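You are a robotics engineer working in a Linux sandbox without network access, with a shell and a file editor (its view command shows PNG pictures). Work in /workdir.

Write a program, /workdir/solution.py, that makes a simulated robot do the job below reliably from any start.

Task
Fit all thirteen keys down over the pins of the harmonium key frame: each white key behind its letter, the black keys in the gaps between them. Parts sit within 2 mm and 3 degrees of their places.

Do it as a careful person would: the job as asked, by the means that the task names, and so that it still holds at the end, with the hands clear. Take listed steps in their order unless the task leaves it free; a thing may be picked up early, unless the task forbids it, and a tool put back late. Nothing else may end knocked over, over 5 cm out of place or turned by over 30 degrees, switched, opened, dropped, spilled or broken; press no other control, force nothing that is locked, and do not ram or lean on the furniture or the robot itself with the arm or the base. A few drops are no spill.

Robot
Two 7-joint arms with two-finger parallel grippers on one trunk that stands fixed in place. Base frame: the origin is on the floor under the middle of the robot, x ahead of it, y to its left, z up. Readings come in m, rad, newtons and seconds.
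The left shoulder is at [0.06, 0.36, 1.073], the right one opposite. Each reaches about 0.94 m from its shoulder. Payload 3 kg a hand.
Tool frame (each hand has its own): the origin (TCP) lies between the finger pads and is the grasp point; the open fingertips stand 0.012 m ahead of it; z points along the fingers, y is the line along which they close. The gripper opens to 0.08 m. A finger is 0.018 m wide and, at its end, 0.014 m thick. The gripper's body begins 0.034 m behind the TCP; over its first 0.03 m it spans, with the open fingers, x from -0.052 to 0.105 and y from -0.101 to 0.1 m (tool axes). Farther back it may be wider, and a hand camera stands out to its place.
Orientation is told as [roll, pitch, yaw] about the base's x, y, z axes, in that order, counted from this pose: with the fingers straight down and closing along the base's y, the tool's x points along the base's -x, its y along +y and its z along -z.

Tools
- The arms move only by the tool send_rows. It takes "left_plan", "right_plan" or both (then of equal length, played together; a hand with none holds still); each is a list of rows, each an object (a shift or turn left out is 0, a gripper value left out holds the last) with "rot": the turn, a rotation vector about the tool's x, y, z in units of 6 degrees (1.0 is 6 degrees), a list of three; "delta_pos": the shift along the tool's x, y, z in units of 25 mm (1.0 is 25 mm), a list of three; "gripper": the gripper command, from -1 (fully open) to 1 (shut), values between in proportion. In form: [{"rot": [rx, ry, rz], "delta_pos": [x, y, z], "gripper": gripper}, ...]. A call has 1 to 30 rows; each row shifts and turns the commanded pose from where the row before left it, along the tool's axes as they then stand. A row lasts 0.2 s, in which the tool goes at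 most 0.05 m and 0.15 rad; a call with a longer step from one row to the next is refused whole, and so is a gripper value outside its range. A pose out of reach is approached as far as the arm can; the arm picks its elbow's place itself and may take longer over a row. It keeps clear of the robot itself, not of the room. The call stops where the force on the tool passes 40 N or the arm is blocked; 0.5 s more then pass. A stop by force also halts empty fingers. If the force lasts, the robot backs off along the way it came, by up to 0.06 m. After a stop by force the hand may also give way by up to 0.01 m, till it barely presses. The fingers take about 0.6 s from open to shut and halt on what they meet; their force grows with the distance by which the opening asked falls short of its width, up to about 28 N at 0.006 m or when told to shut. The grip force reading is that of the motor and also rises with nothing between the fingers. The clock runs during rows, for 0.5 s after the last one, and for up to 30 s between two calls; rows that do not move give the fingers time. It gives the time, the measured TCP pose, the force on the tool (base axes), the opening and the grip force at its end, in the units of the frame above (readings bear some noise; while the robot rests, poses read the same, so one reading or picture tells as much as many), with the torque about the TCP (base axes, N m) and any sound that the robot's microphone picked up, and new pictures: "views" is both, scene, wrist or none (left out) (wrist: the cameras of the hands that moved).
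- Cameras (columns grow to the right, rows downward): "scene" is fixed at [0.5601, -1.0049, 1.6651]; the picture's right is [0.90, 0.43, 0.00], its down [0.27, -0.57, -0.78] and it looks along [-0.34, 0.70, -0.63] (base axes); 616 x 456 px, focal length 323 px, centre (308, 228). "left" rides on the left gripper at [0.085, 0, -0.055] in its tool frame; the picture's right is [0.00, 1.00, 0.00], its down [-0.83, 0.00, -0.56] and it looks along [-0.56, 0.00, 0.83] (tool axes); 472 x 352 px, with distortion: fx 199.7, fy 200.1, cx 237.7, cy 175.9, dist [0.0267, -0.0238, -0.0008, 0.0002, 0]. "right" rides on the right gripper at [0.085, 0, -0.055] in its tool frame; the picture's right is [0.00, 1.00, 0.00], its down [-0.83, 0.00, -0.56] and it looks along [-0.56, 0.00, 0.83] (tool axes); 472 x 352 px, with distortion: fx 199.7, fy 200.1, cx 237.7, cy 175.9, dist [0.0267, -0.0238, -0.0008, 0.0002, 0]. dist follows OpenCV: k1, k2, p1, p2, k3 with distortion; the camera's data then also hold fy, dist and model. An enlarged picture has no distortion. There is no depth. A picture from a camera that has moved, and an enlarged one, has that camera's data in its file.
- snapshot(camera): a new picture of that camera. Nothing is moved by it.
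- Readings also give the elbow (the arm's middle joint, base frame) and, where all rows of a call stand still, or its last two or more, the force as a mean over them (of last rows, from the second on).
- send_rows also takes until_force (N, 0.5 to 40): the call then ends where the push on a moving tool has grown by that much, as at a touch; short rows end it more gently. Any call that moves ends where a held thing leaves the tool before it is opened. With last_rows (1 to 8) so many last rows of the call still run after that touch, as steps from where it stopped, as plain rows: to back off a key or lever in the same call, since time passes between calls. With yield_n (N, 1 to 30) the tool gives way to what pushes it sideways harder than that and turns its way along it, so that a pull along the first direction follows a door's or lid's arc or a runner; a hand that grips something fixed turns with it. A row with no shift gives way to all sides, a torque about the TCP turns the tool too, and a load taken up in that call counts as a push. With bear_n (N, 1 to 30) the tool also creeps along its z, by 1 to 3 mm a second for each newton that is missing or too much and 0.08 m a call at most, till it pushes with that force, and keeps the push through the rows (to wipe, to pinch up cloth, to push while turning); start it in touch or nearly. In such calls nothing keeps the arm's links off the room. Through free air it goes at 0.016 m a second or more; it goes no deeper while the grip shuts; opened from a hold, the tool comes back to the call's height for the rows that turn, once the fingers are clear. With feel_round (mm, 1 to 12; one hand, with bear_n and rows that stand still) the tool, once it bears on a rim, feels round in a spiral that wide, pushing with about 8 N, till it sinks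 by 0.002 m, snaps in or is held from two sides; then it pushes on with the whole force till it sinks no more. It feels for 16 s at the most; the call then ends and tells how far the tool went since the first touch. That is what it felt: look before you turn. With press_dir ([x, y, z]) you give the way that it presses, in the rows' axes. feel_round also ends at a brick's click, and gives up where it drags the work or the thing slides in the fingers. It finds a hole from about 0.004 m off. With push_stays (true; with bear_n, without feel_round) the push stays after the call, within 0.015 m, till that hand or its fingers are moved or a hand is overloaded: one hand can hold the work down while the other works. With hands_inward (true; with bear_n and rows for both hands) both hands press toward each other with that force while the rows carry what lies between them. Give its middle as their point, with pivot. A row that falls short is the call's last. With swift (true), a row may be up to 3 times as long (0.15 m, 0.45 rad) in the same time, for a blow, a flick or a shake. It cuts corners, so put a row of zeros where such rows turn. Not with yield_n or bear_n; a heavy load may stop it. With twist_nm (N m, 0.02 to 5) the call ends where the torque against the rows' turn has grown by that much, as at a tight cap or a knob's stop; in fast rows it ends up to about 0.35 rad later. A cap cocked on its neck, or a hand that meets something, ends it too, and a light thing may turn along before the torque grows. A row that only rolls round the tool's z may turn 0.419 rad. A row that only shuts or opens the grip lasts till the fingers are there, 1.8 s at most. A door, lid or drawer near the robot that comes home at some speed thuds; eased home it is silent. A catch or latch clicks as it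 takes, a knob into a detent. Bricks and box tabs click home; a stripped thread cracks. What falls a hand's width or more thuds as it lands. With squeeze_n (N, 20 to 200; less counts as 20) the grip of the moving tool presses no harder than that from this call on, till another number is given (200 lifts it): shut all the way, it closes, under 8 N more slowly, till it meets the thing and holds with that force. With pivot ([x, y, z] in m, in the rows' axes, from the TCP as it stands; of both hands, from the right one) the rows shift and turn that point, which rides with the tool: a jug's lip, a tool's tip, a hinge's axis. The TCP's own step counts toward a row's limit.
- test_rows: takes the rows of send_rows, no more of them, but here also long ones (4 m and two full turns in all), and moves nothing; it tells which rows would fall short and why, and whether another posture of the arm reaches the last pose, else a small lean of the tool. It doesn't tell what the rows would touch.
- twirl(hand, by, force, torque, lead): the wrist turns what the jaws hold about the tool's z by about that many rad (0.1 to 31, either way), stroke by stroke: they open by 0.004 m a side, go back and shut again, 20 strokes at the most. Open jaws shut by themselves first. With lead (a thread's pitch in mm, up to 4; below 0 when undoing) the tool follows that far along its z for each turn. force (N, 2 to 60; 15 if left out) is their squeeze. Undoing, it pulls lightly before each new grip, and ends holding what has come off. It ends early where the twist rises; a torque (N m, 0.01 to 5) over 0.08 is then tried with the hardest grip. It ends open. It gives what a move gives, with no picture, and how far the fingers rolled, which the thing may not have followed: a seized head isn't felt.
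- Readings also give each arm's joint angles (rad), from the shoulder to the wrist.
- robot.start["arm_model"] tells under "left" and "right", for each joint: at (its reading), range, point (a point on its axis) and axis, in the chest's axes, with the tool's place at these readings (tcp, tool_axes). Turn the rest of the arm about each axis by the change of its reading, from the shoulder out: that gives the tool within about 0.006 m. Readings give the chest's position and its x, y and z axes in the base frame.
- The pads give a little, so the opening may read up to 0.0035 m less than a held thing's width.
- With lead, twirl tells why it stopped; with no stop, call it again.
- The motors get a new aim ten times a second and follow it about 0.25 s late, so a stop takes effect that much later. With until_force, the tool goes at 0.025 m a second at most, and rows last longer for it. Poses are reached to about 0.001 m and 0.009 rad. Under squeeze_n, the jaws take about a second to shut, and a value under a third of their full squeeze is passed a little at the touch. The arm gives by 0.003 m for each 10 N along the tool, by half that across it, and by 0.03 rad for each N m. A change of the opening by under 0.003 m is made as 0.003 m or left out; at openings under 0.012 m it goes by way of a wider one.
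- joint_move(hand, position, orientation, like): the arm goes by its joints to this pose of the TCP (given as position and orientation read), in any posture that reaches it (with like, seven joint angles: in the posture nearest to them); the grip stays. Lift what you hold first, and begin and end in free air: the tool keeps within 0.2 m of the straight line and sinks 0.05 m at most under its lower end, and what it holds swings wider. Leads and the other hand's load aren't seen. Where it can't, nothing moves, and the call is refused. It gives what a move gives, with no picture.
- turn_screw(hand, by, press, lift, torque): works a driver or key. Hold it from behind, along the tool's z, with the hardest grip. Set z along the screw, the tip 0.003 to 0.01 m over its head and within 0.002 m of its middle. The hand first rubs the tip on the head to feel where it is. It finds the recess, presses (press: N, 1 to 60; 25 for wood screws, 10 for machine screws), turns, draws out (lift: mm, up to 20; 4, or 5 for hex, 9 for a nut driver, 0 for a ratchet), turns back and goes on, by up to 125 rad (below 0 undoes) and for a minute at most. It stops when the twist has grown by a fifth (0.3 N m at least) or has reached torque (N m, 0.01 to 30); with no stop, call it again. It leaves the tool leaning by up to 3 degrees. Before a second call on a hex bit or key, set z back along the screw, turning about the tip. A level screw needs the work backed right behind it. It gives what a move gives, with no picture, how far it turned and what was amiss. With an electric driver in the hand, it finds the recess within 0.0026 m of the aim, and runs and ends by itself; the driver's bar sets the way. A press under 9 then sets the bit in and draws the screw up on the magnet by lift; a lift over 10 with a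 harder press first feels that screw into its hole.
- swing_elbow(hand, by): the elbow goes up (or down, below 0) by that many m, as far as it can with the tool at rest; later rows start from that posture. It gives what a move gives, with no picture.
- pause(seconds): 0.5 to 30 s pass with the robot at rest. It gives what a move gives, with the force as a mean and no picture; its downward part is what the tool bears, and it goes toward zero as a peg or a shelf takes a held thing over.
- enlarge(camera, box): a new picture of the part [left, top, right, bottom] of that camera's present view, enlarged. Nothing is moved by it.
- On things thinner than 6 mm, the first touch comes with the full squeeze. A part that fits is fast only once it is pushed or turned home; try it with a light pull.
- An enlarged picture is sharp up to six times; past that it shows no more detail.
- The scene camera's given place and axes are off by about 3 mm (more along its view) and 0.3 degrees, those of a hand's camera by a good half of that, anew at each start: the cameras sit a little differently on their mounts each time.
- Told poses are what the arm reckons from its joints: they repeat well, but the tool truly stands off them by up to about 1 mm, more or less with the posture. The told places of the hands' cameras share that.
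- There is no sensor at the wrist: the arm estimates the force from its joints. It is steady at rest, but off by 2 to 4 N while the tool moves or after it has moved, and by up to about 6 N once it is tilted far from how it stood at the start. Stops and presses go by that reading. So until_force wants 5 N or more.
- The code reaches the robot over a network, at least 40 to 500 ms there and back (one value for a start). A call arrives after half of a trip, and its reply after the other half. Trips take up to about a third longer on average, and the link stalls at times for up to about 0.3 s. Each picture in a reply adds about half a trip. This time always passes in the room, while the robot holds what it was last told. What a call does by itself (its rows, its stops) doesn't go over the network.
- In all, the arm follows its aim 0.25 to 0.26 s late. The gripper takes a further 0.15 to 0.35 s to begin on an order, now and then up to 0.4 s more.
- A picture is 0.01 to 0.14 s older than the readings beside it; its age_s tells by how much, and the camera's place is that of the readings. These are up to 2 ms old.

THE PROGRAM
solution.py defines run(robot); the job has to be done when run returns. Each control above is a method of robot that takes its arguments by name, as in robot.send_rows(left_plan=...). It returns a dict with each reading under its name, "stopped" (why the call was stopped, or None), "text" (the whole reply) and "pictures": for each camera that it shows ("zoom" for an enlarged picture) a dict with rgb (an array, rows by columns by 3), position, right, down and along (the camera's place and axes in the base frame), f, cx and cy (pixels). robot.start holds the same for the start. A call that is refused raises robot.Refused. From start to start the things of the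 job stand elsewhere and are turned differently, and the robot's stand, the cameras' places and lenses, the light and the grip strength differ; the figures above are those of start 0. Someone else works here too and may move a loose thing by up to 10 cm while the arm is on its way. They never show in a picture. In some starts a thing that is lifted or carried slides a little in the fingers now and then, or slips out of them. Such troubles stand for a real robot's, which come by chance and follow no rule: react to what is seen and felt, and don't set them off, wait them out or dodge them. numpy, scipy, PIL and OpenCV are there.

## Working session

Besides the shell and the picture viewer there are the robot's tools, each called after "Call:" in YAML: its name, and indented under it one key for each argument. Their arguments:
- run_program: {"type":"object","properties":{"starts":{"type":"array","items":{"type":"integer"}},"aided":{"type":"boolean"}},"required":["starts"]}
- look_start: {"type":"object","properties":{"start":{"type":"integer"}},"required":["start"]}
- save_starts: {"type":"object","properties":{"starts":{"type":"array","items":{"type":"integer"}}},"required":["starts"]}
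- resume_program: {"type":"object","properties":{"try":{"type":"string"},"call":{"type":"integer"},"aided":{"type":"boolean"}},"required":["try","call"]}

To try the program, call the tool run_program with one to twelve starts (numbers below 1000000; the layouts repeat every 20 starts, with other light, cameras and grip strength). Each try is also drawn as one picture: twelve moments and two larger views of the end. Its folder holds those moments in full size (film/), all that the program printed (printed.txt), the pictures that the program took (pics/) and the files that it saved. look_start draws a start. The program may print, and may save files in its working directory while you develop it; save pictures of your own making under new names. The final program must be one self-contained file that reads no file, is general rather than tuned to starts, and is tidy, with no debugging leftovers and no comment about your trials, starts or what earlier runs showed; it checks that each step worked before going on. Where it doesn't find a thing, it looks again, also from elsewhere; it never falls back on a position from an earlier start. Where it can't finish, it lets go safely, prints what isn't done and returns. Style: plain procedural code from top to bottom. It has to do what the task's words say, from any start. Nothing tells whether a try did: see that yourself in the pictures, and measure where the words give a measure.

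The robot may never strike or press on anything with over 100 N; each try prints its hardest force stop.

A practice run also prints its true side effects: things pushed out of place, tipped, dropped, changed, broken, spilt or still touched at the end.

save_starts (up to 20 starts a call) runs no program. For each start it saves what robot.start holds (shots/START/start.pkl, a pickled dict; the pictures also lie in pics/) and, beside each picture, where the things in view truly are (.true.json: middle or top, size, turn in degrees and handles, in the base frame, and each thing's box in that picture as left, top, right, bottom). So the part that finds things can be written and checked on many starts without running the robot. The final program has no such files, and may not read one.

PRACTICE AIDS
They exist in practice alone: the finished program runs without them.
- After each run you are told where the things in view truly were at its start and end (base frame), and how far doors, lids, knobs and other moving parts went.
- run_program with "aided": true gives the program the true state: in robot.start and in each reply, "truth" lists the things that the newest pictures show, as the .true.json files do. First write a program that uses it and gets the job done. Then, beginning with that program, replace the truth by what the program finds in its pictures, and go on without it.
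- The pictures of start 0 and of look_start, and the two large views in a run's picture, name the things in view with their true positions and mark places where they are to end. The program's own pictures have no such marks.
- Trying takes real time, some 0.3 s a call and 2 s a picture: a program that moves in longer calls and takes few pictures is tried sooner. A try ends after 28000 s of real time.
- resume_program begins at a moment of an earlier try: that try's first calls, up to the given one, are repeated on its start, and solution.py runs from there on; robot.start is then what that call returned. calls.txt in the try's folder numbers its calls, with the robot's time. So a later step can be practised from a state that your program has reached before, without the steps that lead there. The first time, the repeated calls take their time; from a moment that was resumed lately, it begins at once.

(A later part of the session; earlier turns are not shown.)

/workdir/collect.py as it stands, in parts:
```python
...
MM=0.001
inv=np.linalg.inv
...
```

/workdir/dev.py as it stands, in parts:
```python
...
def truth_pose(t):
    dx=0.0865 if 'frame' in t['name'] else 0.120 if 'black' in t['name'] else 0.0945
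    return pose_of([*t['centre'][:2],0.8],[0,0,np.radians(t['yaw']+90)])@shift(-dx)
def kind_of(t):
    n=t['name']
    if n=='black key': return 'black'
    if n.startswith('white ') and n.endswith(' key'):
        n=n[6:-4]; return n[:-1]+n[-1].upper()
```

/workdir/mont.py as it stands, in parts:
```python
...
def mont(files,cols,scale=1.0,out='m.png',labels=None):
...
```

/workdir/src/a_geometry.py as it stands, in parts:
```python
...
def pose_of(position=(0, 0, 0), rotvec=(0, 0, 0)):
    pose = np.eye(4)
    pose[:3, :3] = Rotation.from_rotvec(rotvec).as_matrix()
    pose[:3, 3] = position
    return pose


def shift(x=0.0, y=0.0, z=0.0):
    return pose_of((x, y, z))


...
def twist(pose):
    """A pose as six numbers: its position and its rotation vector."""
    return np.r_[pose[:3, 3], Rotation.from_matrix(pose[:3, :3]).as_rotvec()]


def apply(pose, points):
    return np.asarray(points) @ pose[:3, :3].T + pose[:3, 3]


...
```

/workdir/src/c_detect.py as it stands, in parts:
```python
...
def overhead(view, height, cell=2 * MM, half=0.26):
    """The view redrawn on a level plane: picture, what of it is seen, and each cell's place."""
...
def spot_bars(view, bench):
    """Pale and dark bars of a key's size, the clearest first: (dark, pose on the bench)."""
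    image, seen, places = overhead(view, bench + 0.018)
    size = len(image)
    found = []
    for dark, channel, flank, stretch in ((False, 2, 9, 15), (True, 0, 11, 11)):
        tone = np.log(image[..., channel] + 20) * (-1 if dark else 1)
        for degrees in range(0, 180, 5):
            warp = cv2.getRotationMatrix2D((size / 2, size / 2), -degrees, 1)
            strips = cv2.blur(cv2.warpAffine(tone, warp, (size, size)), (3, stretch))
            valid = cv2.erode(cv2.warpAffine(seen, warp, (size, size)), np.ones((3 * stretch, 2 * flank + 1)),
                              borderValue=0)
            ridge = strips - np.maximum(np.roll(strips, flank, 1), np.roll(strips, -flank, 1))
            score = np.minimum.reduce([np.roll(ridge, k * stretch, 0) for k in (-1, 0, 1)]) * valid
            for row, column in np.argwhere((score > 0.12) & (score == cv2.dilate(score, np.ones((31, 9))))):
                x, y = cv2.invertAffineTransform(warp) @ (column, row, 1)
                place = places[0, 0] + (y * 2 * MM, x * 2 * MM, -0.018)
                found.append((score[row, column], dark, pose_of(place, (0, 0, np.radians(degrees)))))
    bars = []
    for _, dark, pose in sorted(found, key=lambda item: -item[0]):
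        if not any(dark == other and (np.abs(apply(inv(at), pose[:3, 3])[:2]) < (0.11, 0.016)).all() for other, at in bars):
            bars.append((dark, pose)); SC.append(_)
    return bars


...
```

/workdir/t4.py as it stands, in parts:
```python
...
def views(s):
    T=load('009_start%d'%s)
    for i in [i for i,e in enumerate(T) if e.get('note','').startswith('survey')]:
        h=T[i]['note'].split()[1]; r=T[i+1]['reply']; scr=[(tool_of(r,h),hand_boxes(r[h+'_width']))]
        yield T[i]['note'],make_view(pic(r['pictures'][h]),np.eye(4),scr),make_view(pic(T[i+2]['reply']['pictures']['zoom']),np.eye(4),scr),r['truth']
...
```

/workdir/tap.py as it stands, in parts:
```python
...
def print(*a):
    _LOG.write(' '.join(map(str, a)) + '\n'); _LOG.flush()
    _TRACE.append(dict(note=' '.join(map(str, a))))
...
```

```bash
cd /workdir && cat proto.py && cat collect.py | head -150
```

```text
import pickle
import numpy as np, cv2
from scipy.spatial.transform import Rotation
np.set_printoptions(precision=2,suppress=True,linewidth=200)
MM=0.001
inv=np.linalg.inv
def frame_of(position=(0,0,0),rotvec=(0,0,0)):
    T=np.eye(4); T[:3,:3]=Rotation.from_rotvec(rotvec).as_matrix(); T[:3,3]=position; return T
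def apply(T,P): return P@T[:3,:3].T+T[:3,3]
def twist(T): return np.r_[T[:3,3],Rotation.from_matrix(T[:3,:3]).as_rotvec()]
def view_of(p):
    T=np.eye(4); A=np.stack([p['right'],p['down'],p['along']],1); U,_,V=np.linalg.svd(A); T[:3,:3]=U@V; T[:3,3]=p['position']
    return dict(pose=T,rgb=p['rgb'].astype(np.float32),f=np.array([p['f'],p.get('fy',p['f'])]),c=np.array([p['cx'],p['cy']]),dist=p.get('dist'))
def pixels(view,Q):
    z=np.maximum(Q[...,2],1e-3); x,y=Q[...,0]/z,Q[...,1]/z
    if view['dist'] is not None:
        k1,k2,p1,p2,k3=view['dist']; r2=np.minimum(x*x+y*y,2.6); g=1+r2*(k1+r2*(k2+r2*k3))
        x,y=x*g+2*p1*x*y+p2*(r2+2*x*x),y*g+p1*(r2+2*y*y)+2*p2*x*y
    return np.stack([x,y],-1)*view['f']+view['c']-view.get('off',0)
def project(view,P): return pixels(view,apply(inv(view['pose']),P))
def sample(img,uv):
    uv=uv.astype(np.float32); m=uv.reshape(uv.shape[0],-1,2)
    out=cv2.remap(img,m[...,0],m[...,1],cv2.INTER_LINEAR,borderMode=cv2.BORDER_REPLICATE)
    return out.reshape(uv.shape[:-1]+img.shape[2:])
def line(p,q,sign,n=None,step=3.0,margin=1.0):
    p,q=np.array(p,float),np.array(q,float); L=np.linalg.norm(q-p)
    n=n or max(2,int(L/step)); t=np.linspace(margin/L,1-margin/L,n)[:,None]
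    return np.hstack([(p+t*(q-p))*MM,np.tile((q-p)/L,(n,1)),np.full((n,1),sign)])
def circle(c,r,sign,n):
    a=np.arange(n)*2*np.pi/n; z=0*a
    return np.stack([(c[0]+r*np.cos(a))*MM,(c[1]+r*np.sin(a))*MM,z+c[2]*MM,-np.sin(a),np.cos(a),z,z+sign],1)
def find_edges(view,P,T,sign,reach):
    uv=project(view,P); t=project(view,P+T*1e-4)-uv; t/=np.linalg.norm(t,axis=1)[:,None]+1e-12
    n=np.stack([-t[:,1],t[:,0]],1)
    s=np.arange(-reach-2.5,reach+2.6,0.5)
    pr=sample(view['rgb'],uv[:,None,None]+s[None,:,None,None]*n[:,None,None]+np.array([-1.,0,1])[None,None,:,None]*t[:,None,None]).mean(2)
    k=np.arange(-4,5)*0.5; k=k*np.exp(-k*k/2/0.8**2); k/=(k*np.arange(-4,5)*0.5).sum()
    g=sum(k[i]*pr[:,i:len(s)-8+i] for i in range(9)); s=s[4:-4]
    m=np.linalg.norm(g,axis=2)*((-g.sum(2)*sign[:,None]>=0))
    peak=(m[:,1:-1]>=m[:,:-2])&(m[:,1:-1]>m[:,2:])
    sc=m[:,1:-1]*peak*np.exp(-0.5*(s[1:-1]/reach)**2)
    i=sc.argmax(1)+1; r=np.arange(len(i)); a,b,c=m[r,i-1],m[r,i],m[r,i+1]
    off=s[i]+0.25*(a-c)/np.minimum(a-2*b+c,-1e-6)
    h,w=view['rgb'].shape[:2]
    inside=(uv[:,0]>3)&(uv[:,0]<w-4)&(uv[:,1]>3)&(uv[:,1]<h-4)
    return uv,n,off,np.where(sc.max(1)>0,b,0),inside
TAILS=dict(c=(-1.75,11.25),d=(-7.25,7.25),e=(-11.25,1.75),f=(-0.75,11.25),g=(-4.5,8.25),a=(-8.25,4.5),b=(-11.25,0.75),C=(-11.25,11.25))
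SLOT={k:82.25-23.5*i for i,k in enumerate(TAILS)}
SLOT.update({'c#':73.25,'d#':44.25,'f#':3.75,'g#':-23.5,'a#':-50.75})
FELT=27.0
CAP=np.array([[x,s*w,z] for s in (-1,1) for x,w,z in [(50,6.1,0),(135,6.1,0),(50,6.1,19),(135,6.1,19),(54,5.5,31.5),(135,5.5,31.5)]])
def boxes(k):
    if k in TAILS:
        a,b=TAILS[k]; return np.array([[[0,-11.25,0],[48,11.25,20]],[[48,a,0],[172,b,20]],[[172,a,0],[190,b,18.8]]])*MM
    return np.array([[[54,-5.5,0],[135,5.5,31.5]],[[50,-6,0],[190,6,19]]])*MM
def blocked(P,eye,bx):
    d=eye-P; d=np.where(np.abs(d)<1e-9,1e-9,d); t=(bx[None]-P[:,None,None])/d[:,None,None]
    a=t.min(2).max(2); b=t.max(2).min(2)
    return ((b>np.maximum(a,0)+0.004)&(a<1)).any(1)
def key_edges(k,eye):
    if k in TAILS:
        t0,t1=TAILS[k]; h=11.25; z=20
        o=[(0,h),(0,-h),(48,-h),(48,t0),(171,t0),(171,t1),(48,t1),(48,h),(0,h)]
        E=[line((*p,z),(*q,z),1,step=2.5) for p,q in zip(o,o[1:]) if np.hypot(p[0]-q[0],p[1]-q[1])>2 and not p[0]==q[0]==171]
        E+=[line((135,t0,z),(135,t1,z),1),line((190,t0,18.8),(190,t1,18.8),1),circle((176,(t0+t1)/2,18.8),2,-1,10),circle((22,0,20.1),8.5,-1,28)]
    else:
        d=CAP*MM-eye; ax=d.mean(0); u=np.cross(ax,[1,0,0]); v=np.cross(ax,u); u/=np.linalg.norm(u); v/=np.linalg.norm(v)
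        h=cv2.convexHull((np.stack([d@u,d@v],1)/(d@ax)[:,None]).astype(np.float32),returnPoints=False).ravel()
        E=[line(CAP[a],CAP[b],0,step=2.5) for a,b in zip(h,np.roll(h,-1))]
        E+=[line((136,-6.2,19),(190,-6.2,19),1),line((190,6.2,19),(136,6.2,19),1),line((190,-6.2,19),(190,6.2,19),1),circle((176,0,19),2,-1,12)]
    E=np.vstack(E); return E[~blocked(E[:,:3],eye,boxes(k))]
def dot_edges(eye): return np.vstack([circle((-11,SLOT[k],30.75),8.5,1,24) for k in TAILS])
def hand_boxes(width):
    w=width/2/MM+0.5
    B=[[[-9,w,-8],[9,w+14,12]],[[-12,w+4,-20],[12,w+30,-5]],[[-13,w+15,-34],[13,w+55,-17]]]
    B+=[[[a[0],-b[1],a[2]],[b[0],-a[1],b[2]]] for a,b in B]
    return np.array(B+[[[-60,-110,-60],[16,110,-34]]])*MM
def fit(views,edges,pose,spread,reaches,screens=(),pivot=(0,0,0),tag=None):
    piv=frame_of(pivot); base=pose@piv; x=np.zeros(6)
    at=lambda x:base@frame_of(x[:3],x[3:])@inv(piv)
    for reach in reaches:
        T=at(x); obs=[]; total=0
        for v in views:
            eye=v['pose'][:3,3]; E=edges(apply(inv(T),eye)); P=apply(T,E[:,:3])
            uv,n,off,g,ok=find_edges(v,P,E[:,3:6]@T[:3,:3].T,E[:,6],reach)
            for S,bx in screens: ok&=~blocked(apply(inv(S),P),apply(inv(S),eye),bx)
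            total+=ok.sum(); miss=ok&(g<=4); ok&=g>4
            obs.append((v,E[ok,:3],(uv+n*off[:,None])[ok],n[ok],uv[miss]))
        res=lambda x:np.concatenate([((project(v,apply(at(x),P))-u)*n).sum(1) for v,P,u,n,_ in obs])
        r=res(x)
        if len(r)<10: return pose,0.0
        J=np.stack([(res(x+d)-r)/1e-5 for d in np.eye(6)*1e-5],1); dx=np.zeros(6)
        for scale in (reach,reach/2,reach/4,reach/4):
            wt=1/(1+((r+J@dx)/max(scale,0.4))**2)**2
            dx=-np.linalg.solve(J.T@(J*wt[:,None])+np.diag(1/np.square(spread)),J.T@(wt*r)+x/np.square(spread))
        x=x+dx
    r=res(x)
    if tag: DBG.append((tag,[(v['rgb'].astype(np.uint8),project(v,apply(at(x),P)),u,n,m) for v,P,u,n,m in obs]))
    return at(x),float((np.abs(r)<1).sum()/total)
DBG=[]
FLIP=frame_of(rotvec=[0,np.pi,0])
W={'aim':{}}
def tool(hand):
    r=W['r']; T=np.eye(4); T[:3,:3]=Rotation.from_euler('xyz',r[hand+'_orientation']).as_matrix()@FLIP[:3,:3]; T[:3,3]=r[hand+'_position']; return T
def move(hand,goals,step=0.04,opening=None,still=0,views='none',**kw):
    T=W['aim'][hand]; rows=[]
    for G in goals:
        d=twist(inv(T)@G); n=max(1,int(np.ceil(max(np.linalg.norm(d[:3])/step,np.linalg.norm(d[3:])/0.14)))); A=T
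        for i in range(1,n+1):
            B=A@frame_of(d[:3]*i/n,d[3:]*i/n); e=twist(inv(T)@B); T=B
            rows.append({'delta_pos':(e[:3]/0.025).tolist(),'rot':(np.degrees(e[3:])/6).tolist()})
    rows+=[{} for _ in range(still)]
    if opening is not None: rows[0]['gripper']=1-opening/0.04
    for i in range(0,len(rows),30):
        r=W['robot'].send_rows(**{hand+'_plan':rows[i:i+30]},views=views if i+30>=len(rows) else 'none',**kw); W['r']=r
        if r['stopped']: break
    e=twist(inv(T)@tool(hand))
    if r['stopped']: print('   STOP',r['stopped'],e*1000,r[hand+'_ft_force'])
    W['aim'][hand]=tool(hand) if r['stopped'] or np.abs(e[:3]).max()>0.003 else T@frame_of(e[:3]*0.3,e[3:]*0.3)
    return r
def up(T,h): return frame_of([0,0,h])@T
def zoom(hand,box): return view_of(W['robot'].enlarge(camera=hand,box=box)['pictures']['zoom'])
NM=dict(c='low c',d='d',e='e',f='f',g='g',a='a',b='b',C='high c')
def run(robot):
    W['robot']=robot; W['r']=robot.start
    for h in ('left','right'): W['aim'][h]=tool(h)
    mount={h:inv(tool(h))@view_of(robot.start['pictures'][h])['pose'] for h in ('left','right')}
    tr=robot.start['truth']
    tp=lambda t,dx:frame_of([*t['centre'][:2],0.8],[0,0,np.radians(t['yaw']+90)])@frame_of([-dx,0,0])
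    F=tp([t for t in tr if 'frame' in t['name']][0],0.0865)
    K={k:tp([t for t in tr if t['name']=='white %s key'%NM[k]][0],0.0945) for k in TAILS}
    bl=sorted([t for t in tr if t['name']=='black key'],key=lambda t:-t['centre'][1])
    for k,t in zip(['c#','d#','f#','g#','a#'],bl): K[k]=tp(t,0.120)
    park={'left':frame_of([0.5,0.45,1.05])@FLIP,'right':frame_of([0.5,-0.45,1.05])@FLIP}
    last=None
    move('left',[park['left']]); move('right',[park['right']])
    try:
      for k in 'c d e f g a b C c# d# f# g# a#'.split():
        hand='left' if K[k][1,3]>F[1,3] else 'right'
        if last and last!=hand: move(last,[park[last]])
        last=hand
        white=k in TAILS; top=20 if white else 31.5; wid=(TAILS[k][1]-TAILS[k][0] if white else 11.5)*MM
        G=frame_of(np.array([62 if white else 78,np.mean(TAILS[k]) if white else 0,top-7+12])*MM)@FLIP
        edges=lambda eye:key_edges(k,eye)
        r=move(hand,[up(K[k]@G,0.09),up(K[k]@frame_of([0.02,0,0])@G,0.06)],opening=wid+0.008,still=2,views='wrist')
        v=view_of(r['pictures'][hand])
        T,q=fit([v],edges,K[k],[.01,.01,.003,.003,.003,.05],(6,4,3,2,2),[(tool(hand),hand_boxes(r[hand+'_width']))],pivot=(.09,0,.02),tag=k+' table')
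        print(k,hand,'table',twist(inv(K[k])@T)*1000,q)
        T[2,3]=0.8; T=frame_of(T[:3,3],[0,0,twist(T)[5]])
        move(hand,[up(T@G,0.022)])
        r=move(hand,[T@G],step=0.005,until_force=6)
        r=move(hand,[W['aim'][hand]],opening=0.0,still=4,squeeze_n=200)
        print('  width',r[hand+'_width'],r[hand+'_grip_force'])
        seat=lambda F:F@frame_of([0,SLOT[k]*MM,FELT*MM])
        H=inv(mount[hand])@inv(G)
        r=move(hand,[up(T@G,0.075),up(seat(F)@G,0.048),up(seat(F)@G,0.033)],still=2,views='wrist')
        for it,h in enumerate((0.029,0.017,0.008,None)):
            v=view_of(r['pictures'][hand]); cam=v['pose']; scr=[(tool(hand),hand_boxes(r[hand+'_width']))]
            T,q=fit([v],edges,cam@H,[.005,.003,.003,.03,.05,.02],(8,6,4,3,2,2) if it==0 else (3,2,2),scr,pivot=(.06,0,.02),tag=k+' hand%d'%it)
            dH=twist(inv(H)@inv(cam)@T)*1000; H=inv(cam)@T
            F2,q2=fit([v],dot_edges,F,[.005,.005,.004,.004,.002,.02],(6,4,3,2,2),scr+[(T,boxes(k))],pivot=(-.011,0,.031),tag=k+' dots%d'%it)
            F2=F2@frame_of([-.011,0,.031]); F2=frame_of(F2[:3,3],[0,0,twist(F2)[5]])@frame_of([.011,0,-.031])
            dF=twist(inv(F)@F2)*1000; F=F2
            E=inv(seat(F))@T; hv=np.mean(TAILS[k])*MM if white else 0
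            fr=np.array([.026 if white else .068,0,0]); rr=np.array([.176,hv,0])
            print('  it',it,'dH',dH,round(q,2),'dF',dF,round(q2,2),'front',(apply(E,fr)-fr)*1000,'rear',(apply(E,rr)-rr)*1000,'roll',round(twist(E)[3]*1000,1),'F',r[hand+'_ft_force'])
            if h is None: break
            goal=up(seat(F),h)@inv(H)@inv(mount[hand])
            r=move(hand,[goal],step=0.003,still=1,views='wrist',**({'until_force':6} if it else {}))
        r=move(hand,[W['aim'][hand]],opening=wid+0.006,still=4)
        r=move(hand,[up(W['aim'][hand],0.03)],still=2,views='wrist')
        v=view_of(r['pictures'][hand])
        T,q=fit([v],edges,seat(F),[.002,.002,.005,.02,.05,.01],(4,3,2,2),[(tool(hand),hand_boxes(r[hand+'_width']))],pivot=(.06,0,.02),tag=k+' seated')
        E=inv(seat(F))@T
        print('  seated front',(apply(E,fr)-fr)*1000,'rear',(apply(E,rr)-rr)*1000,'roll',round(twist(E)[3]*1000,1),round(q,2))
        move(hand,[up(W['aim'][hand],0.03)])
      move(hand,[frame_of([F[0,3]+0.07,F[1,3],0.96])@FLIP],opening=0.08,still=2,views='wrist')
      zoom(hand,[100,10,372,230])
    finally:
        pickle.dump(DBG,open('dbg.pkl','wb'))
import pickle
import numpy as np, cv2
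from scipy.spatial.transform import Rotation
np.set_printoptions(precision=2,suppress=True,linewidth=200)
MM=0.001
inv=np.linalg.inv
def frame_of(position=(0,0,0),rotvec=(0,0,0)):
    T=np.eye(4); T[:3,:3]=Rotation.from_rotvec(rotvec).as_matrix(); T[:3,3]=position; return T
def apply(T,P): return P@T[:3,:3].T+T[:3,3]
def twist(T): return np.r_[T[:3,3],Rotation.from_matrix(T[:3,:3]).as_rotvec()]
def view_of(p):
    T=np.eye(4); A=np.stack([p['right'],p['down'],p['along']],1); U,_,V=np.linalg.svd(A); T[:3,:3]=U@V; T[:3,3]=p['position']
    return dict(pose=T,rgb=p['rgb'].astype(np.float32),f=np.array([p['f'],p.get('fy',p['f'])]),c=np.array([p['cx'],p['cy']]),dist=p.get('dist'))
def pixels(view,Q):
    z=np.maximum(Q[...,2],1e-3); x,y=Q[...,0]/z,Q[...,1]/z
    if view['dist'] is not None:
        k1,k2,p1,p2,k3=view['dist']; r2=np.minimum(x*x+y*y,2.6); g=1+r2*(k1+r2*(k2+r2*k3))
        x,y=x*g+2*p1*x*y+p2*(r2+2*x*x),y*g+p1*(r2+2*y*y)+2*p2*x*y
    return np.stack([x,y],-1)*view['f']+view['c']-view.get('off',0)
def project(view,P): return pixels(view,apply(inv(view['pose']),P))
def sample(img,uv):
    uv=uv.astype(np.float32); m=uv.reshape(uv.shape[0],-1,2)
    out=cv2.remap(img,m[...,0],m[...,1],cv2.INTER_LINEAR,borderMode=cv2.BORDER_REPLICATE)
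    return out.reshape(uv.shape[:-1]+img.shape[2:])
def line(p,q,sign,n=None,step=3.0,margin=1.0):
    p,q=np.array(p,float),np.array(q,float); L=np.linalg.norm(q-p)
    n=n or max(2,int(L/step)); t=np.linspace(margin/L,1-margin/L,n)[:,None]
    return np.hstack([(p+t*(q-p))*MM,np.tile((q-p)/L,(n,1)),np.full((n,1),sign)])
def circle(c,r,sign,n):
    a=np.arange(n)*2*np.pi/n; z=0*a
    return np.stack([(c[0]+r*np.cos(a))*MM,(c[1]+r*np.sin(a))*MM,z+c[2]*MM,-np.sin(a),np.cos(a),z,z+sign],1)
def find_edges(view,P,T,sign,reach):
    uv=project(view,P); t=project(view,P+T*1e-4)-uv; t/=np.linalg.norm(t,axis=1)[:,None]+1e-12
    n=np.stack([-t[:,1],t[:,0]],1)
    s=np.arange(-reach-2.5,reach+2.6,0.5)
    pr=sample(view['rgb'],uv[:,None,None]+s[None,:,None,None]*n[:,None,None]+np.array([-1.,0,1])[None,None,:,None]*t[:,None,None]).mean(2)
    k=np.arange(-4,5)*0.5; k=k*np.exp(-k*k/2/0.8**2); k/=(k*np.arange(-4,5)*0.5).sum()
    g=sum(k[i]*pr[:,i:len(s)-8+i] for i in range(9)); s=s[4:-4]
    m=np.linalg.norm(g,axis=2)*((-g.sum(2)*sign[:,None]>=0))
    peak=(m[:,1:-1]>=m[:,:-2])&(m[:,1:-1]>m[:,2:])
    sc=m[:,1:-1]*peak*np.exp(-0.5*(s[1:-1]/reach)**2)
    i=sc.argmax(1)+1; r=np.arange(len(i)); a,b,c=m[r,i-1],m[r,i],m[r,i+1]
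    off=s[i]+0.25*(a-c)/np.minimum(a-2*b+c,-1e-6)
    h,w=view['rgb'].shape[:2]
    inside=(uv[:,0]>3)&(uv[:,0]<w-4)&(uv[:,1]>3)&(uv[:,1]<h-4)
    return uv,n,off,np.where(sc.max(1)>0,b,0),inside
TAILS=dict(c=(-1.75,11.25),d=(-7.25,7.25),e=(-11.25,1.75),f=(-0.75,11.25),g=(-4.5,8.25),a=(-8.25,4.5),b=(-11.25,0.75),C=(-11.25,11.25))
SLOT={k:82.25-23.5*i for i,k in enumerate(TAILS)}
SLOT.update({'c#':73.25,'d#':44.25,'f#':3.75,'g#':-23.5,'a#':-50.75})
FELT=27.0
CAP=np.array([[x,s*w,z] for s in (-1,1) for x,w,z in [(50,6.1,0),(135,6.1,0),(50,6.1,19),(135,6.1,19),(54,5.5,31.5),(135,5.5,31.5)]])
def boxes(k):
    if k in TAILS:
        a,b=TAILS[k]; return np.array([[[0,-11.25,0],[48,11.25,20]],[[48,a,0],[172,b,20]],[[172,a,0],[190,b,18.8]]])*MM
    return np.array([[[54,-5.5,0],[135,5.5,31.5]],[[50,-6,0],[190,6,19]]])*MM
def blocked(P,eye,bx):
    d=eye-P; d=np.where(np.abs(d)<1e-9,1e-9,d); t=(bx[None]-P[:,None,None])/d[:,None,None]
    a=t.min(2).max(2); b=t.max(2).min(2)
    return ((b>np.maximum(a,0)+0.004)&(a<1)).any(1)
def key_edges(k,eye):
    if k in TAILS:
        t0,t1=TAILS[k]; h=11.25; z=20
        o=[(0,h),(0,-h),(48,-h),(48,t0),(171,t0),(171,t1),(48,t1),(48,h),(0,h)]
        E=[line((*p,z),(*q,z),1,step=2.5) for p,q in zip(o,o[1:]) if np.hypot(p[0]-q[0],p[1]-q[1])>2 and not p[0]==q[0]==171]
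        E+=[line((135,t0,z),(135,t1,z),1),line((190,t0,18.8),(190,t1,18.8),1),circle((176,(t0+t1)/2,18.8),2,-1,10),circle((22,0,20.1),8.5,-1,28)]
    else:
        d=CAP*MM-eye; ax=d.mean(0); u=np.cross(ax,[1,0,0]); v=np.cross(ax,u); u/=np.linalg.norm(u); v/=np.linalg.norm(v)
        h=cv2.convexHull((np.stack([d@u,d@v],1)/(d@ax)[:,None]).astype(np.float32),returnPoints=False).ravel()
        E=[line(CAP[a],CAP[b],0,step=2.5) for a,b in zip(h,np.roll(h,-1))]
        E+=[line((136,-6.2,19),(190,-6.2,19),1),line((190,6.2,19),(136,6.2,19),1),line((190,-6.2,19),(190,6.2,19),1),circle((176,0,19),2,-1,12)]
    E=np.vstack(E); return E[~blocked(E[:,:3],eye,boxes(k))]
def dot_edges(eye): return np.vstack([circle((-11,SLOT[k],30.75),8.5,1,24) for k in TAILS])
def hand_boxes(width):
    w=width/2/MM+0.5
    B=[[[-9,w,-8],[9,w+14,12]],[[-12,w+4,-20],[12,w+30,-5]],[[-13,w+15,-34],[13,w+55,-17]]]
    B+=[[[a[0],-b[1],a[2]],[b[0],-a[1],b[2]]] for a,b in B]
    return np.array(B+[[[-60,-110,-60],[16,110,-34]]])*MM
def fit(views,edges,pose,spread,reaches,screens=(),pivot=(0,0,0),tag=None):
    piv=frame_of(pivot); base=pose@piv; x=np.zeros(6)
    at=lambda x:base@frame_of(x[:3],x[3:])@inv(piv)
    for reach in reaches:
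        T=at(x); obs=[]; total=0
        for v in views:
            eye=v['pose'][:3,3]; E=edges(apply(inv(T),eye)); P=apply(T,E[:,:3])
            uv,n,off,g,ok=find_edges(v,P,E[:,3:6]@T[:3,:3].T,E[:,6],reach)
            for S,bx in screens: ok&=~blocked(apply(inv(S),P),apply(inv(S),eye),bx)
            total+=ok.sum(); miss=ok&(g<=4); ok&=g>4
            obs.append((v,E[ok,:3],(uv+n*off[:,None])[ok],n[ok],uv[miss]))
        res=lambda x:np.concatenate([((project(v,apply(at(x),P))-u)*n).sum(1) for v,P,u,n,_ in obs])
        r=res(x)
        if len(r)<10: return pose,0.0
        J=np.stack([(res(x+d)-r)/1e-5 for d in np.eye(6)*1e-5],1); dx=np.zeros(6)
        for scale in (reach,reach/2,reach/4,reach/4):
            wt=1/(1+((r+J@dx)/max(scale,0.4))**2)**2
            dx=-np.linalg.solve(J.T@(J*wt[:,None])+np.diag(1/np.square(spread)),J.T@(wt*r)+x/np.square(spread))
        x=x+dx
    r=res(x)
    if 0: DBG.append((tag,[(v['rgb'].astype(np.uint8),project(v,apply(at(x),P)),u,n,m) for v,P,u,n,m in obs]))
    return at(x),float((np.abs(r)<1).sum()/total)
DBG=[]
FLIP=frame_of(rotvec=[0,np.pi,0])
W={'aim':{}}
def tool(hand):
    r=W['r']; T=np.eye(4); T[:3,:3]=Rotation.from_euler('xyz',r[hand+'_orientation']).as_matrix()@FLIP[:3,:3]; T[:3,3]=r[hand+'_position']; return T
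def move(hand,goals,step=0.04,opening=None,still=0,views='none',**kw):
    T=W['aim'][hand]; rows=[]
    for G in goals:
        d=twist(inv(T)@G); n=max(1,int(np.ceil(max(np.linalg.norm(d[:3])/step,np.linalg.norm(d[3:])/0.14)))); A=T
        for i in range(1,n+1):
            B=A@frame_of(d[:3]*i/n,d[3:]*i/n); e=twist(inv(T)@B); T=B
            rows.append({'delta_pos':(e[:3]/0.025).tolist(),'rot':(np.degrees(e[3:])/6).tolist()})
    rows+=[{} for _ in range(still)]
    if opening is not None: rows[0]['gripper']=1-opening/0.04
    for i in range(0,len(rows),30):
        r=W['robot'].send_rows(**{hand+'_plan':rows[i:i+30]},views=views if i+30>=len(rows) else 'none',**kw); W['r']=r
        if r['stopped']: break
    e=twist(inv(T)@tool(hand))
    if r['stopped']: print('   STOP',r['stopped'],e*1000,r[hand+'_ft_force'])
    W['aim'][hand]=tool(hand) if r['stopped'] or np.abs(e[:3]).max()>0.003 else T@frame_of(e[:3]*0.3,e[3:]*0.3)
    return r
def up(T,h): return frame_of([0,0,h])@T
def zoom(hand,box): return view_of(W['robot'].enlarge(camera=hand,box=box)['pictures']['zoom'])
NM=dict(c='low c',d='d',e='e',f='f',g='g',a='a',b='b',C='high c')

def zoom_at(hand,v,P,pad=12):
    uv=project(dict(v,dist=None),P); lo,hi=uv.min(0)-pad,uv.max(0)+pad; c=(lo+hi)/2; s=max((hi-lo)[0]/472,(hi-lo)[1]/352,1/6)
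    s=min(s,1); half=np.array([236,176])*s; c=np.clip(c,half,np.array([472,352])-half)
    return zoom(hand,[int(round(a)) for a in np.r_[c-half,c+half]])
def run(robot):
    W['robot']=robot; W['r']=robot.start
    for h in ('left','right'): W['aim'][h]=tool(h)
    mount={h:inv(tool(h))@view_of(robot.start['pictures'][h])['pose'] for h in ('left','right')}
    park={'left':frame_of([0.45,0.45,1.06])@FLIP,'right':frame_of([0.45,-0.45,1.06])@FLIP}
    move('right',[park['right']]); move('left',[park['left']])
    tr=list(robot.start['truth'])
    for h,s in (('left',1),('right',-1)):
        for y in (0.48,0.32,0.16,0.0):
            print('survey',h,y)
            r=move(h,[frame_of([0.60,s*y,1.05])@FLIP],still=2,views='wrist'); 
            for t in r['truth']:
                if not any(t['name']==a['name'] and np.linalg.norm(np.subtract(t['centre'],a['centre']))<0.01 for a in tr): tr.append(t)
            zoom(h,[130,10,342,230])
            if y==0.32:
                print('pads',h); zoom(h,[120,215,200,295]); zoom(h,[275,215,355,295]); zoom(h,[130,190,345,330])
        move(h,[park[h]])
    tp=lambda t,dx:frame_of([*t['centre'][:2],0.8],[0,0,np.radians(t['yaw']+90)])@frame_of([-dx,0,0])
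    F=tp([t for t in tr if 'key frame' in t['name']][0],0.0865)
    if F[0,0]<0: return
    K={k:tp([t for t in tr if t['name']=='white %s key'%NM[k]][0],0.0945) for k in TAILS}
    bl=sorted([t for t in tr if t['name']=='black key'],key=lambda t:-t['centre'][1])
```

View /workdir/start0/pics/000_scene.png

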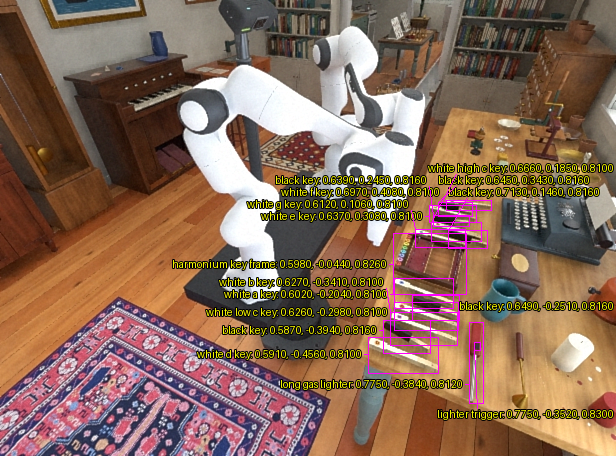

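```bash
cd /workdir && sed -n 150,230p collect.py; cat mont.py; sed -i 's/; SC.append(_)//' src/c_detect.py; python3 t4.py 100 103 | head -20
```

```text
    bl=sorted([t for t in tr if t['name']=='black key'],key=lambda t:-t['centre'][1])
    for k,t in zip(['c#','d#','f#','g#','a#'],bl): K[k]=tp(t,0.120)
    last=None
    for k in 'c d e f g a b C c# d# f# g# a#'.split():
        white=k in TAILS; top=20 if white else 31.5; wid=(TAILS[k][1]-TAILS[k][0] if white else 11.5)*MM
        G=frame_of(np.array([62 if white else 78,np.mean(TAILS[k]) if white else 0,top-7+12])*MM)@FLIP
        seat=lambda F:F@frame_of([0,SLOT[k]*MM,FELT*MM])
        far=lambda h:max(np.hypot(*(T[:2,3]-[0.06,0.36 if h=='left' else -0.36])) for T in (K[k]@G,seat(F)@G))
        hand=min(park,key=far)
        if far(hand)>0.785 or K[k][0,0]<0: print(k,'skipped'); continue
        if last and last!=hand: move(last,[park[last]])
        last=hand
        edges=lambda eye:key_edges(k,eye)
        print('approach',k,hand)
        r=move(hand,[up(K[k]@G,0.09),up(K[k]@frame_of([0.02,0,0])@G,0.06)],opening=wid+0.008,still=2,views='wrist')
        v=view_of(r['pictures'][hand])
        T,q=fit([v],edges,K[k],[.01,.01,.003,.003,.003,.05],(6,4,3,2,2),[(tool(hand),hand_boxes(r[hand+'_width']))],pivot=(.09,0,.02))
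        print(k,hand,'table',twist(inv(K[k])@T)*1000,q)
        if q<0.8: print(k,'NOT THERE'); move(hand,[up(W['aim'][hand],0.1)],still=2,views='wrist'); continue
        dz=T[2,3]-0.8
        T[2,3]=0.8; T=frame_of(T[:3,3],[0,0,twist(T)[5]])
        move(hand,[up(T@G,0.022)])
        r=move(hand,[T@G],step=0.005,until_force=7)
        r=move(hand,[W['aim'][hand]],opening=0.0,still=4,squeeze_n=200)
        print('  width',r[hand+'_width'],r[hand+'_grip_force'])
        H0=inv(mount[hand])@inv(G); H=H0
        print('lift',k)
        r=move(hand,[up(T@G,0.075)],still=2,views='wrist')
        lost=r['stopped']
        if not lost:
            print('carry',k)
            r=move(hand,[up(seat(F)@G,0.05),up(seat(F)@frame_of([0 if white else -0.015,0,0])@G,0.035)],still=2,views='wrist'); lost=r['stopped']
        if lost or r[hand+'_width']<0.005:
            print(k,'LOST'); robot.pause(seconds=1); move(hand,[up(W['aim'][hand],0.1)],opening=0.08,still=2,views='wrist'); continue
        for it,h in enumerate((0.029,0.017,0.0095,None)):
            v=view_of(r['pictures'][hand]); cam=v['pose']; scr=[(tool(hand),hand_boxes(r[hand+'_width']))]
            if white or it==0:
                T,q=fit([v],edges,cam@H,[.005,.003,.003,.004,.05,.02] if white else [.002,.003,.002,.004,.05,.02],(8,6,4,3,2,2) if it==0 else (3,2,2),scr,pivot=(.06,0,.02))
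            else: T=cam@H
            dH=twist(inv(H)@inv(cam)@T)*1000; H=inv(cam)@T
            if it in (0,2):
                zoom_at(hand,v,apply(T,np.array([[0 if white else 50,-11,0],[48 if white else 70,11,top]])*MM)); zoom_at(hand,v,apply(T,np.array([[120,-11,top],[190,11,19]])*MM))
            F2,q2=fit([v],dot_edges,F,[.005,.005,.004,.004,.002,.02],(6,4,3,2,2),scr+[(T,boxes(k))],pivot=(-.011,0,.031))
            F2=F2@frame_of([-.011,0,.031]); F2=frame_of(F2[:3,3],[0,0,twist(F2)[5]])@frame_of([.011,0,-.031])
            dF=twist(inv(F)@F2)*1000; F=F2
            E=inv(seat(F))@T; hv=np.mean(TAILS[k])*MM if white else 0
            fr=np.array([.026 if white else .068,0,0]); rr=np.array([.176,hv,0])
            print('  it',it,'dH',dH,round(q,2),'dF',dF,round(q2,2),'front',(apply(E,fr)-fr)*1000,'rear',(apply(E,rr)-rr)*1000)
            if h is None: break
            goal=up(seat(F),h)@inv(H)@inv(mount[hand])
            r=move(hand,[goal],step=0.003,still=1,views='wrist',**({'until_force':7} if it else {}))
        print('release',k)
        r=move(hand,[W['aim'][hand]],opening=wid+0.005,still=4)
        r=move(hand,[up(W['aim'][hand],0.04)],still=2,views='wrist')
        move(hand,[up(W['aim'][hand],0.03)])
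    print('final')
    for dy in (0.04,-0.04):
        move(hand,[frame_of([F[0,3]+0.12,F[1,3]+dy,0.95])@FLIP],opening=0.08,still=2,views='wrist')
        zoom(hand,[100,10,372,230])
import sys,cv2,numpy as np
def mont(files,cols,scale=1.0,out='m.png',labels=None):
    ims=[cv2.imread(f) if isinstance(f,str) else f for f in files]
    ims=[cv2.resize(i,None,fx=scale,fy=scale,interpolation=cv2.INTER_CUBIC if scale>1 else cv2.INTER_AREA) for i in ims]
    h=max(i.shape[0] for i in ims);w=max(i.shape[1] for i in ims)
    rows=(len(ims)+cols-1)//cols
    M=np.zeros((rows*h,cols*w,3),np.uint8)
    for k,i in enumerate(ims):
        M[k//cols*h:k//cols*h+i.shape[0],k%cols*w:k%cols*w+i.shape[1]]=i
        if labels: cv2.putText(M,str(labels[k]),(k%cols*w+3,k//cols*h+14),0,0.45,(0,255,0),1)
    cv2.imwrite(out,M)
if __name__=='__main__':
    mont(sys.argv[4:],int(sys.argv[2]),float(sys.argv[3]),sys.argv[1])
100 survey left 0.48  19 0.10 0.13
100 survey left 0.32  23 0.08 0.13
100 survey left 0.16  32 0.08 0.15
100 survey left 0.0 frame [-1.73 -2.61  0.33  9.66] [-1.29 -2.33  0.75  7.6 ] q0.99 29 0.09 0.14
100 survey right 0.48  31 0.08 0.14
100 survey right 0.32  35 0.08 0.15
100 survey right 0.16 frame [0.44 1.06 0.44 9.75] [1.14 0.89 1.75 9.6 ] q0.99 33 0.09 0.16
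100 survey right 0.0 frame [1.08 1.2  0.21 9.71] [ 1.44  1.39  1.21 10.36] q0.99 31 0.09 0.14
103 survey left 0.48  25 0.09 0.13
103 survey left 0.32  35 0.09 0.15
103 survey left 0.16 frame [-2.01 -1.81  2.62  7.62] [-1.65 -1.51  3.44  8.59] q1.00 31 0.08 0.15
103 survey left 0.0 frame [-1.43 -1.95  2.54 10.3 ] [-1.49 -2.08  3.28  6.98] q1.00 33 0.09 0.14
103 survey right 0.48  23 0.08 0.13
103 survey right 0.32  30 0.08 0.13
103 survey right 0.16  39 0.08 0.14
103 survey right 0.0 frame [-1.28 -0.58 -1.63  8.83] [-1.3  -0.77 -0.39  4.42] q1.00 34 0.08 0.15
```

View /workdir/v/a.png

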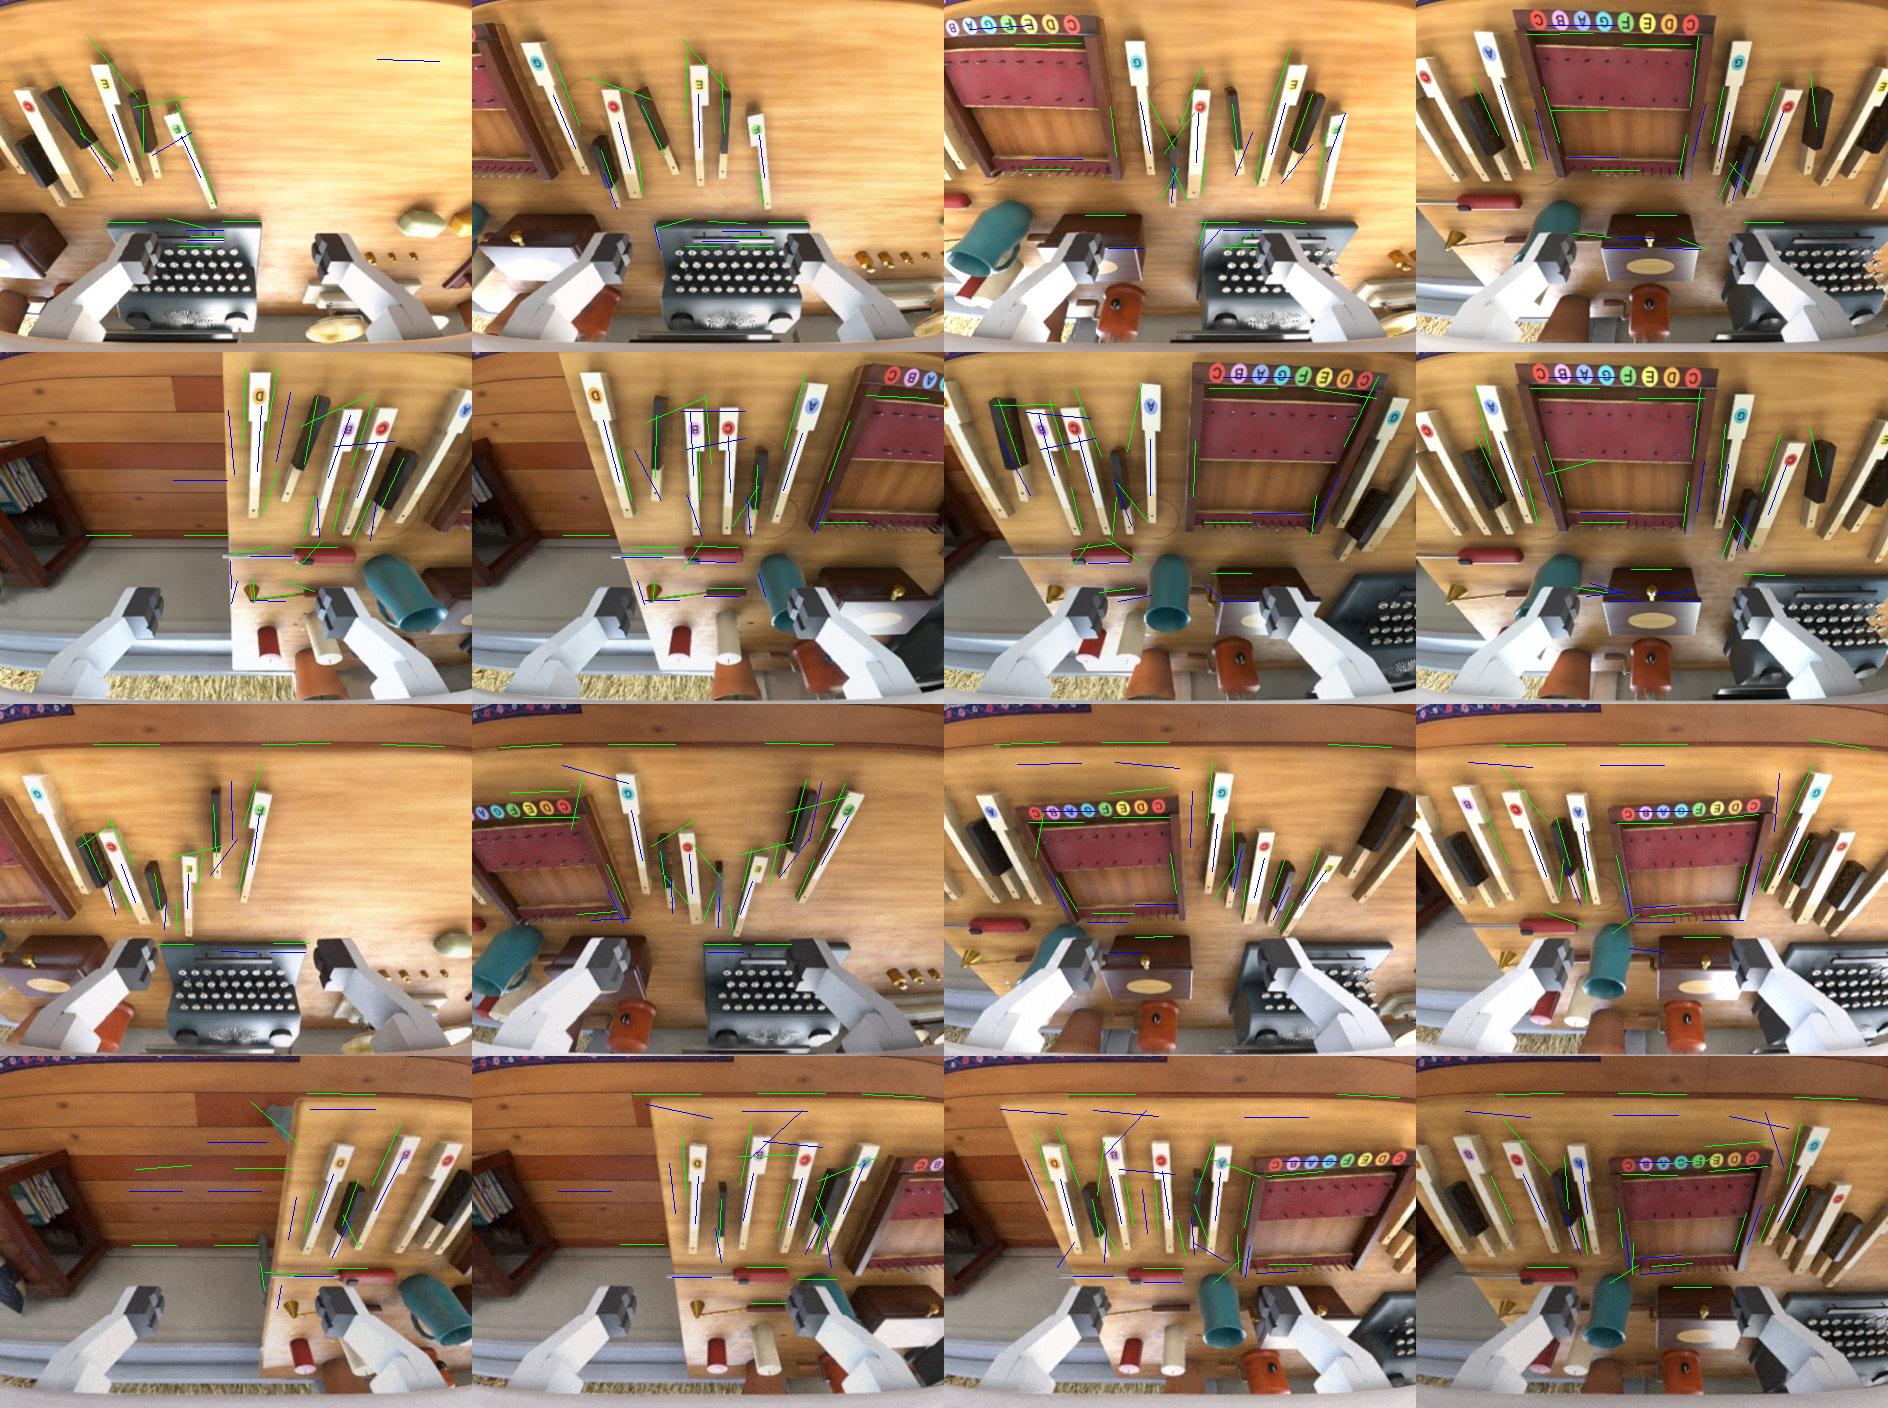

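```bash
cd /workdir && cat > t7.py <<'EOF'
from t4 import *
import pickle
def ridge(tone, warp, length):
    strips = cv2.blur(cv2.warpAffine(tone, warp, tone.shape), (3, length))
    lowest = cv2.erode(strips, np.ones((1, 9)))
    return strips - np.maximum(np.roll(lowest, 8, 1), np.roll(lowest, -8, 1)), strips
def spot2(view,bench,a=0.5):
    image, seen, places = overhead(view, bench + 0.019)
    size=len(image)
    pale=np.log(image[...,2]+20); dark=-np.log(np.maximum((1+a)*image[...,0]-a*image[...,2],0)+20)
    found=[]
    for degrees in range(0,360,4):
        warp = cv2.getRotationMatrix2D((size / 2, size / 2), -degrees, 1)
        valid = cv2.erode(cv2.warpAffine(seen, warp, (size, size)), np.ones((45, 13)), borderValue=0)
        rp,sp=ridge(pale,warp,12); rd,sd=ridge(dark,warp,12)
        at=lambda m,mm:np.roll(m,-int(round(mm/2)),0)
        cap=np.minimum.reduce([at(rd,k) for k in (-48,-26,-4)])
        step=np.minimum.reduce([at(sd,k) for k in (-48,-26,-4)])-np.maximum(at(sd,42),at(sd,56))
        tail=np.minimum(at(rp,42),at(rp,56))
        score=(np.minimum(cap,step)+np.clip(tail,-0.3,0.3))*valid*(np.minimum(cap,step)>0.15)
        for row, column in np.argwhere((score > 0.2) & (score == cv2.dilate(score, np.ones((31, 9))))):
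            x, y = cv2.invertAffineTransform(warp) @ (column, row, 1)
            place = places[0, 0] + (y * 2 * MM, x * 2 * MM, -0.019)
            found.append((score[row, column], pose_of(place, (0, 0, np.radians(degrees)))))
    bars=[]
    for sc,pose in sorted(found,key=lambda i:-i[0]):
        if not any((np.abs(apply(inv(at)@pose,(-0.026,0,0))-(-0.026,0,0))[:2] < (0.06, 0.016)).all() for _, at in bars): bars.append((sc,pose))
    return bars
if __name__=='__main__':
  R=[];ims=[]
  for s in range(100,110):
    for note,v,z,tr in views(s):
        t0=time.time(); B=spot2(v,0.8,float(sys.argv[1])); t=time.time()-t0
        keys=[truth_pose(t)@shift(0.12) for t in tr if kind_of(t)=='black']
        used=set()
        for K in keys:
            if abs(K[1,3]-v.pose[1,3])>0.11: continue
            c=[(i,sc,twist(inv(K)@P)) for i,(sc,P) in enumerate(B) if abs(twist(inv(K)@P)[1])<0.012 and abs(twist(inv(K)@P)[0])<0.04]
            if not c: print('missed',s,note,K[:2,3]); continue
            i,sc,e=c[0]; R.append((i,sc,e[0]*1000,e[1]*1000,np.degrees(e[5]),len(B),t))
            if abs(e[5])>0.12: print('angle',s,note,K[:2,3],e)
  R=np.array(R); print(len(R)); print(np.percentile(R,[0,5,50,95,100],axis=0))
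EOF
python3 t7.py 0.5 & python3 t7.py 0 > v/o2.txt; wait; cat v/o2.txt
```

```text
missed 102 survey left 0.0 [0.75 0.05]
angle 102 survey right 0.48 [ 0.76 -0.49] [-0.01  0.01  0.    0.    0.   -0.12]
missed 102 survey right 0.0 [0.75 0.05]
missed 105 survey right 0.0 [0.8 0.1]
66
[[  0.     0.52 -22.62  -7.84  -7.     7.     0.21]
 [  0.     0.58 -19.47  -6.61  -4.     8.25   0.22]
 [  1.     0.91  -4.35  -2.18   1.    20.     0.27]
 [  5.     1.2   14.86   4.79   5.    26.     0.31]
 [ 10.     1.26  18.67   6.46   6.    28.     0.39]]
angle 101 survey left 0.32 [0.62 0.4 ] [-0.01 -0.    0.    0.    0.    0.16]
missed 102 survey left 0.16 [0.77 0.14]
missed 102 survey left 0.0 [0.75 0.05]
angle 102 survey right 0.48 [ 0.76 -0.49] [-0.02  0.01  0.    0.    0.   -0.12]
missed 102 survey right 0.0 [0.75 0.05]
angle 103 survey left 0.32 [0.75 0.34] [ 0.01 -0.01  0.    0.    0.    0.12]
missed 104 survey left 0.16 [0.78 0.2 ]
missed 105 survey left 0.0 [0.8 0.1]
angle 105 survey right 0.0 [0.8 0.1] [ 0.01 -0.01  0.    0.    0.    3.02]
angle 108 survey left 0.32 [0.65 0.23] [0.01 0.   0.   0.   0.   0.12]
missed 109 survey left 0.16 [0.65 0.2 ]
missed 109 survey right 0.32 [ 0.65 -0.3 ]
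62
[[  0.     0.49 -30.59  -9.2   -7.     9.     0.22]
 [  0.     0.53 -20.71  -7.43  -3.95  12.     0.23]
 [  2.     0.78  -4.75  -2.98   1.    21.5    0.26]
 [  8.95   1.05  12.61   3.49   6.9   26.     0.31]
 [ 20.     1.27  18.01   5.45 173.    28.     0.33]]
```

```bash
cd /workdir && cat > t8.py <<'EOF'
from t7 import *
ims=[]
for s,n in ((102,'left 0.0'),(102,'left 0.16'),(105,'right 0.0'),(105,'left 0.16')):
    for note,v,z,tr in views(s):
        if note.endswith(n):
            im,seen,pl=overhead(v,0.819); im=cv2.resize(im[...,::-1].astype(np.uint8),None,fx=2,fy=2)
            for sc,P in spot2(v,0.8):
                a,b=(apply(P,[[-.07,0,0],[.07,0,0]])-pl[0,0])[:,1::-1]/0.001
                cv2.arrowedLine(im,tuple(a.astype(int)),tuple(b.astype(int)),(0,255,0),1,tipLength=0.05); cv2.putText(im,'%.2f'%sc,tuple(a.astype(int)),0,0.35,(255,0,0))
            ims.append(im)
mont(ims,2,1,'v/a.png')
EOF
python3 t8.py
```

```text
(no output)
```

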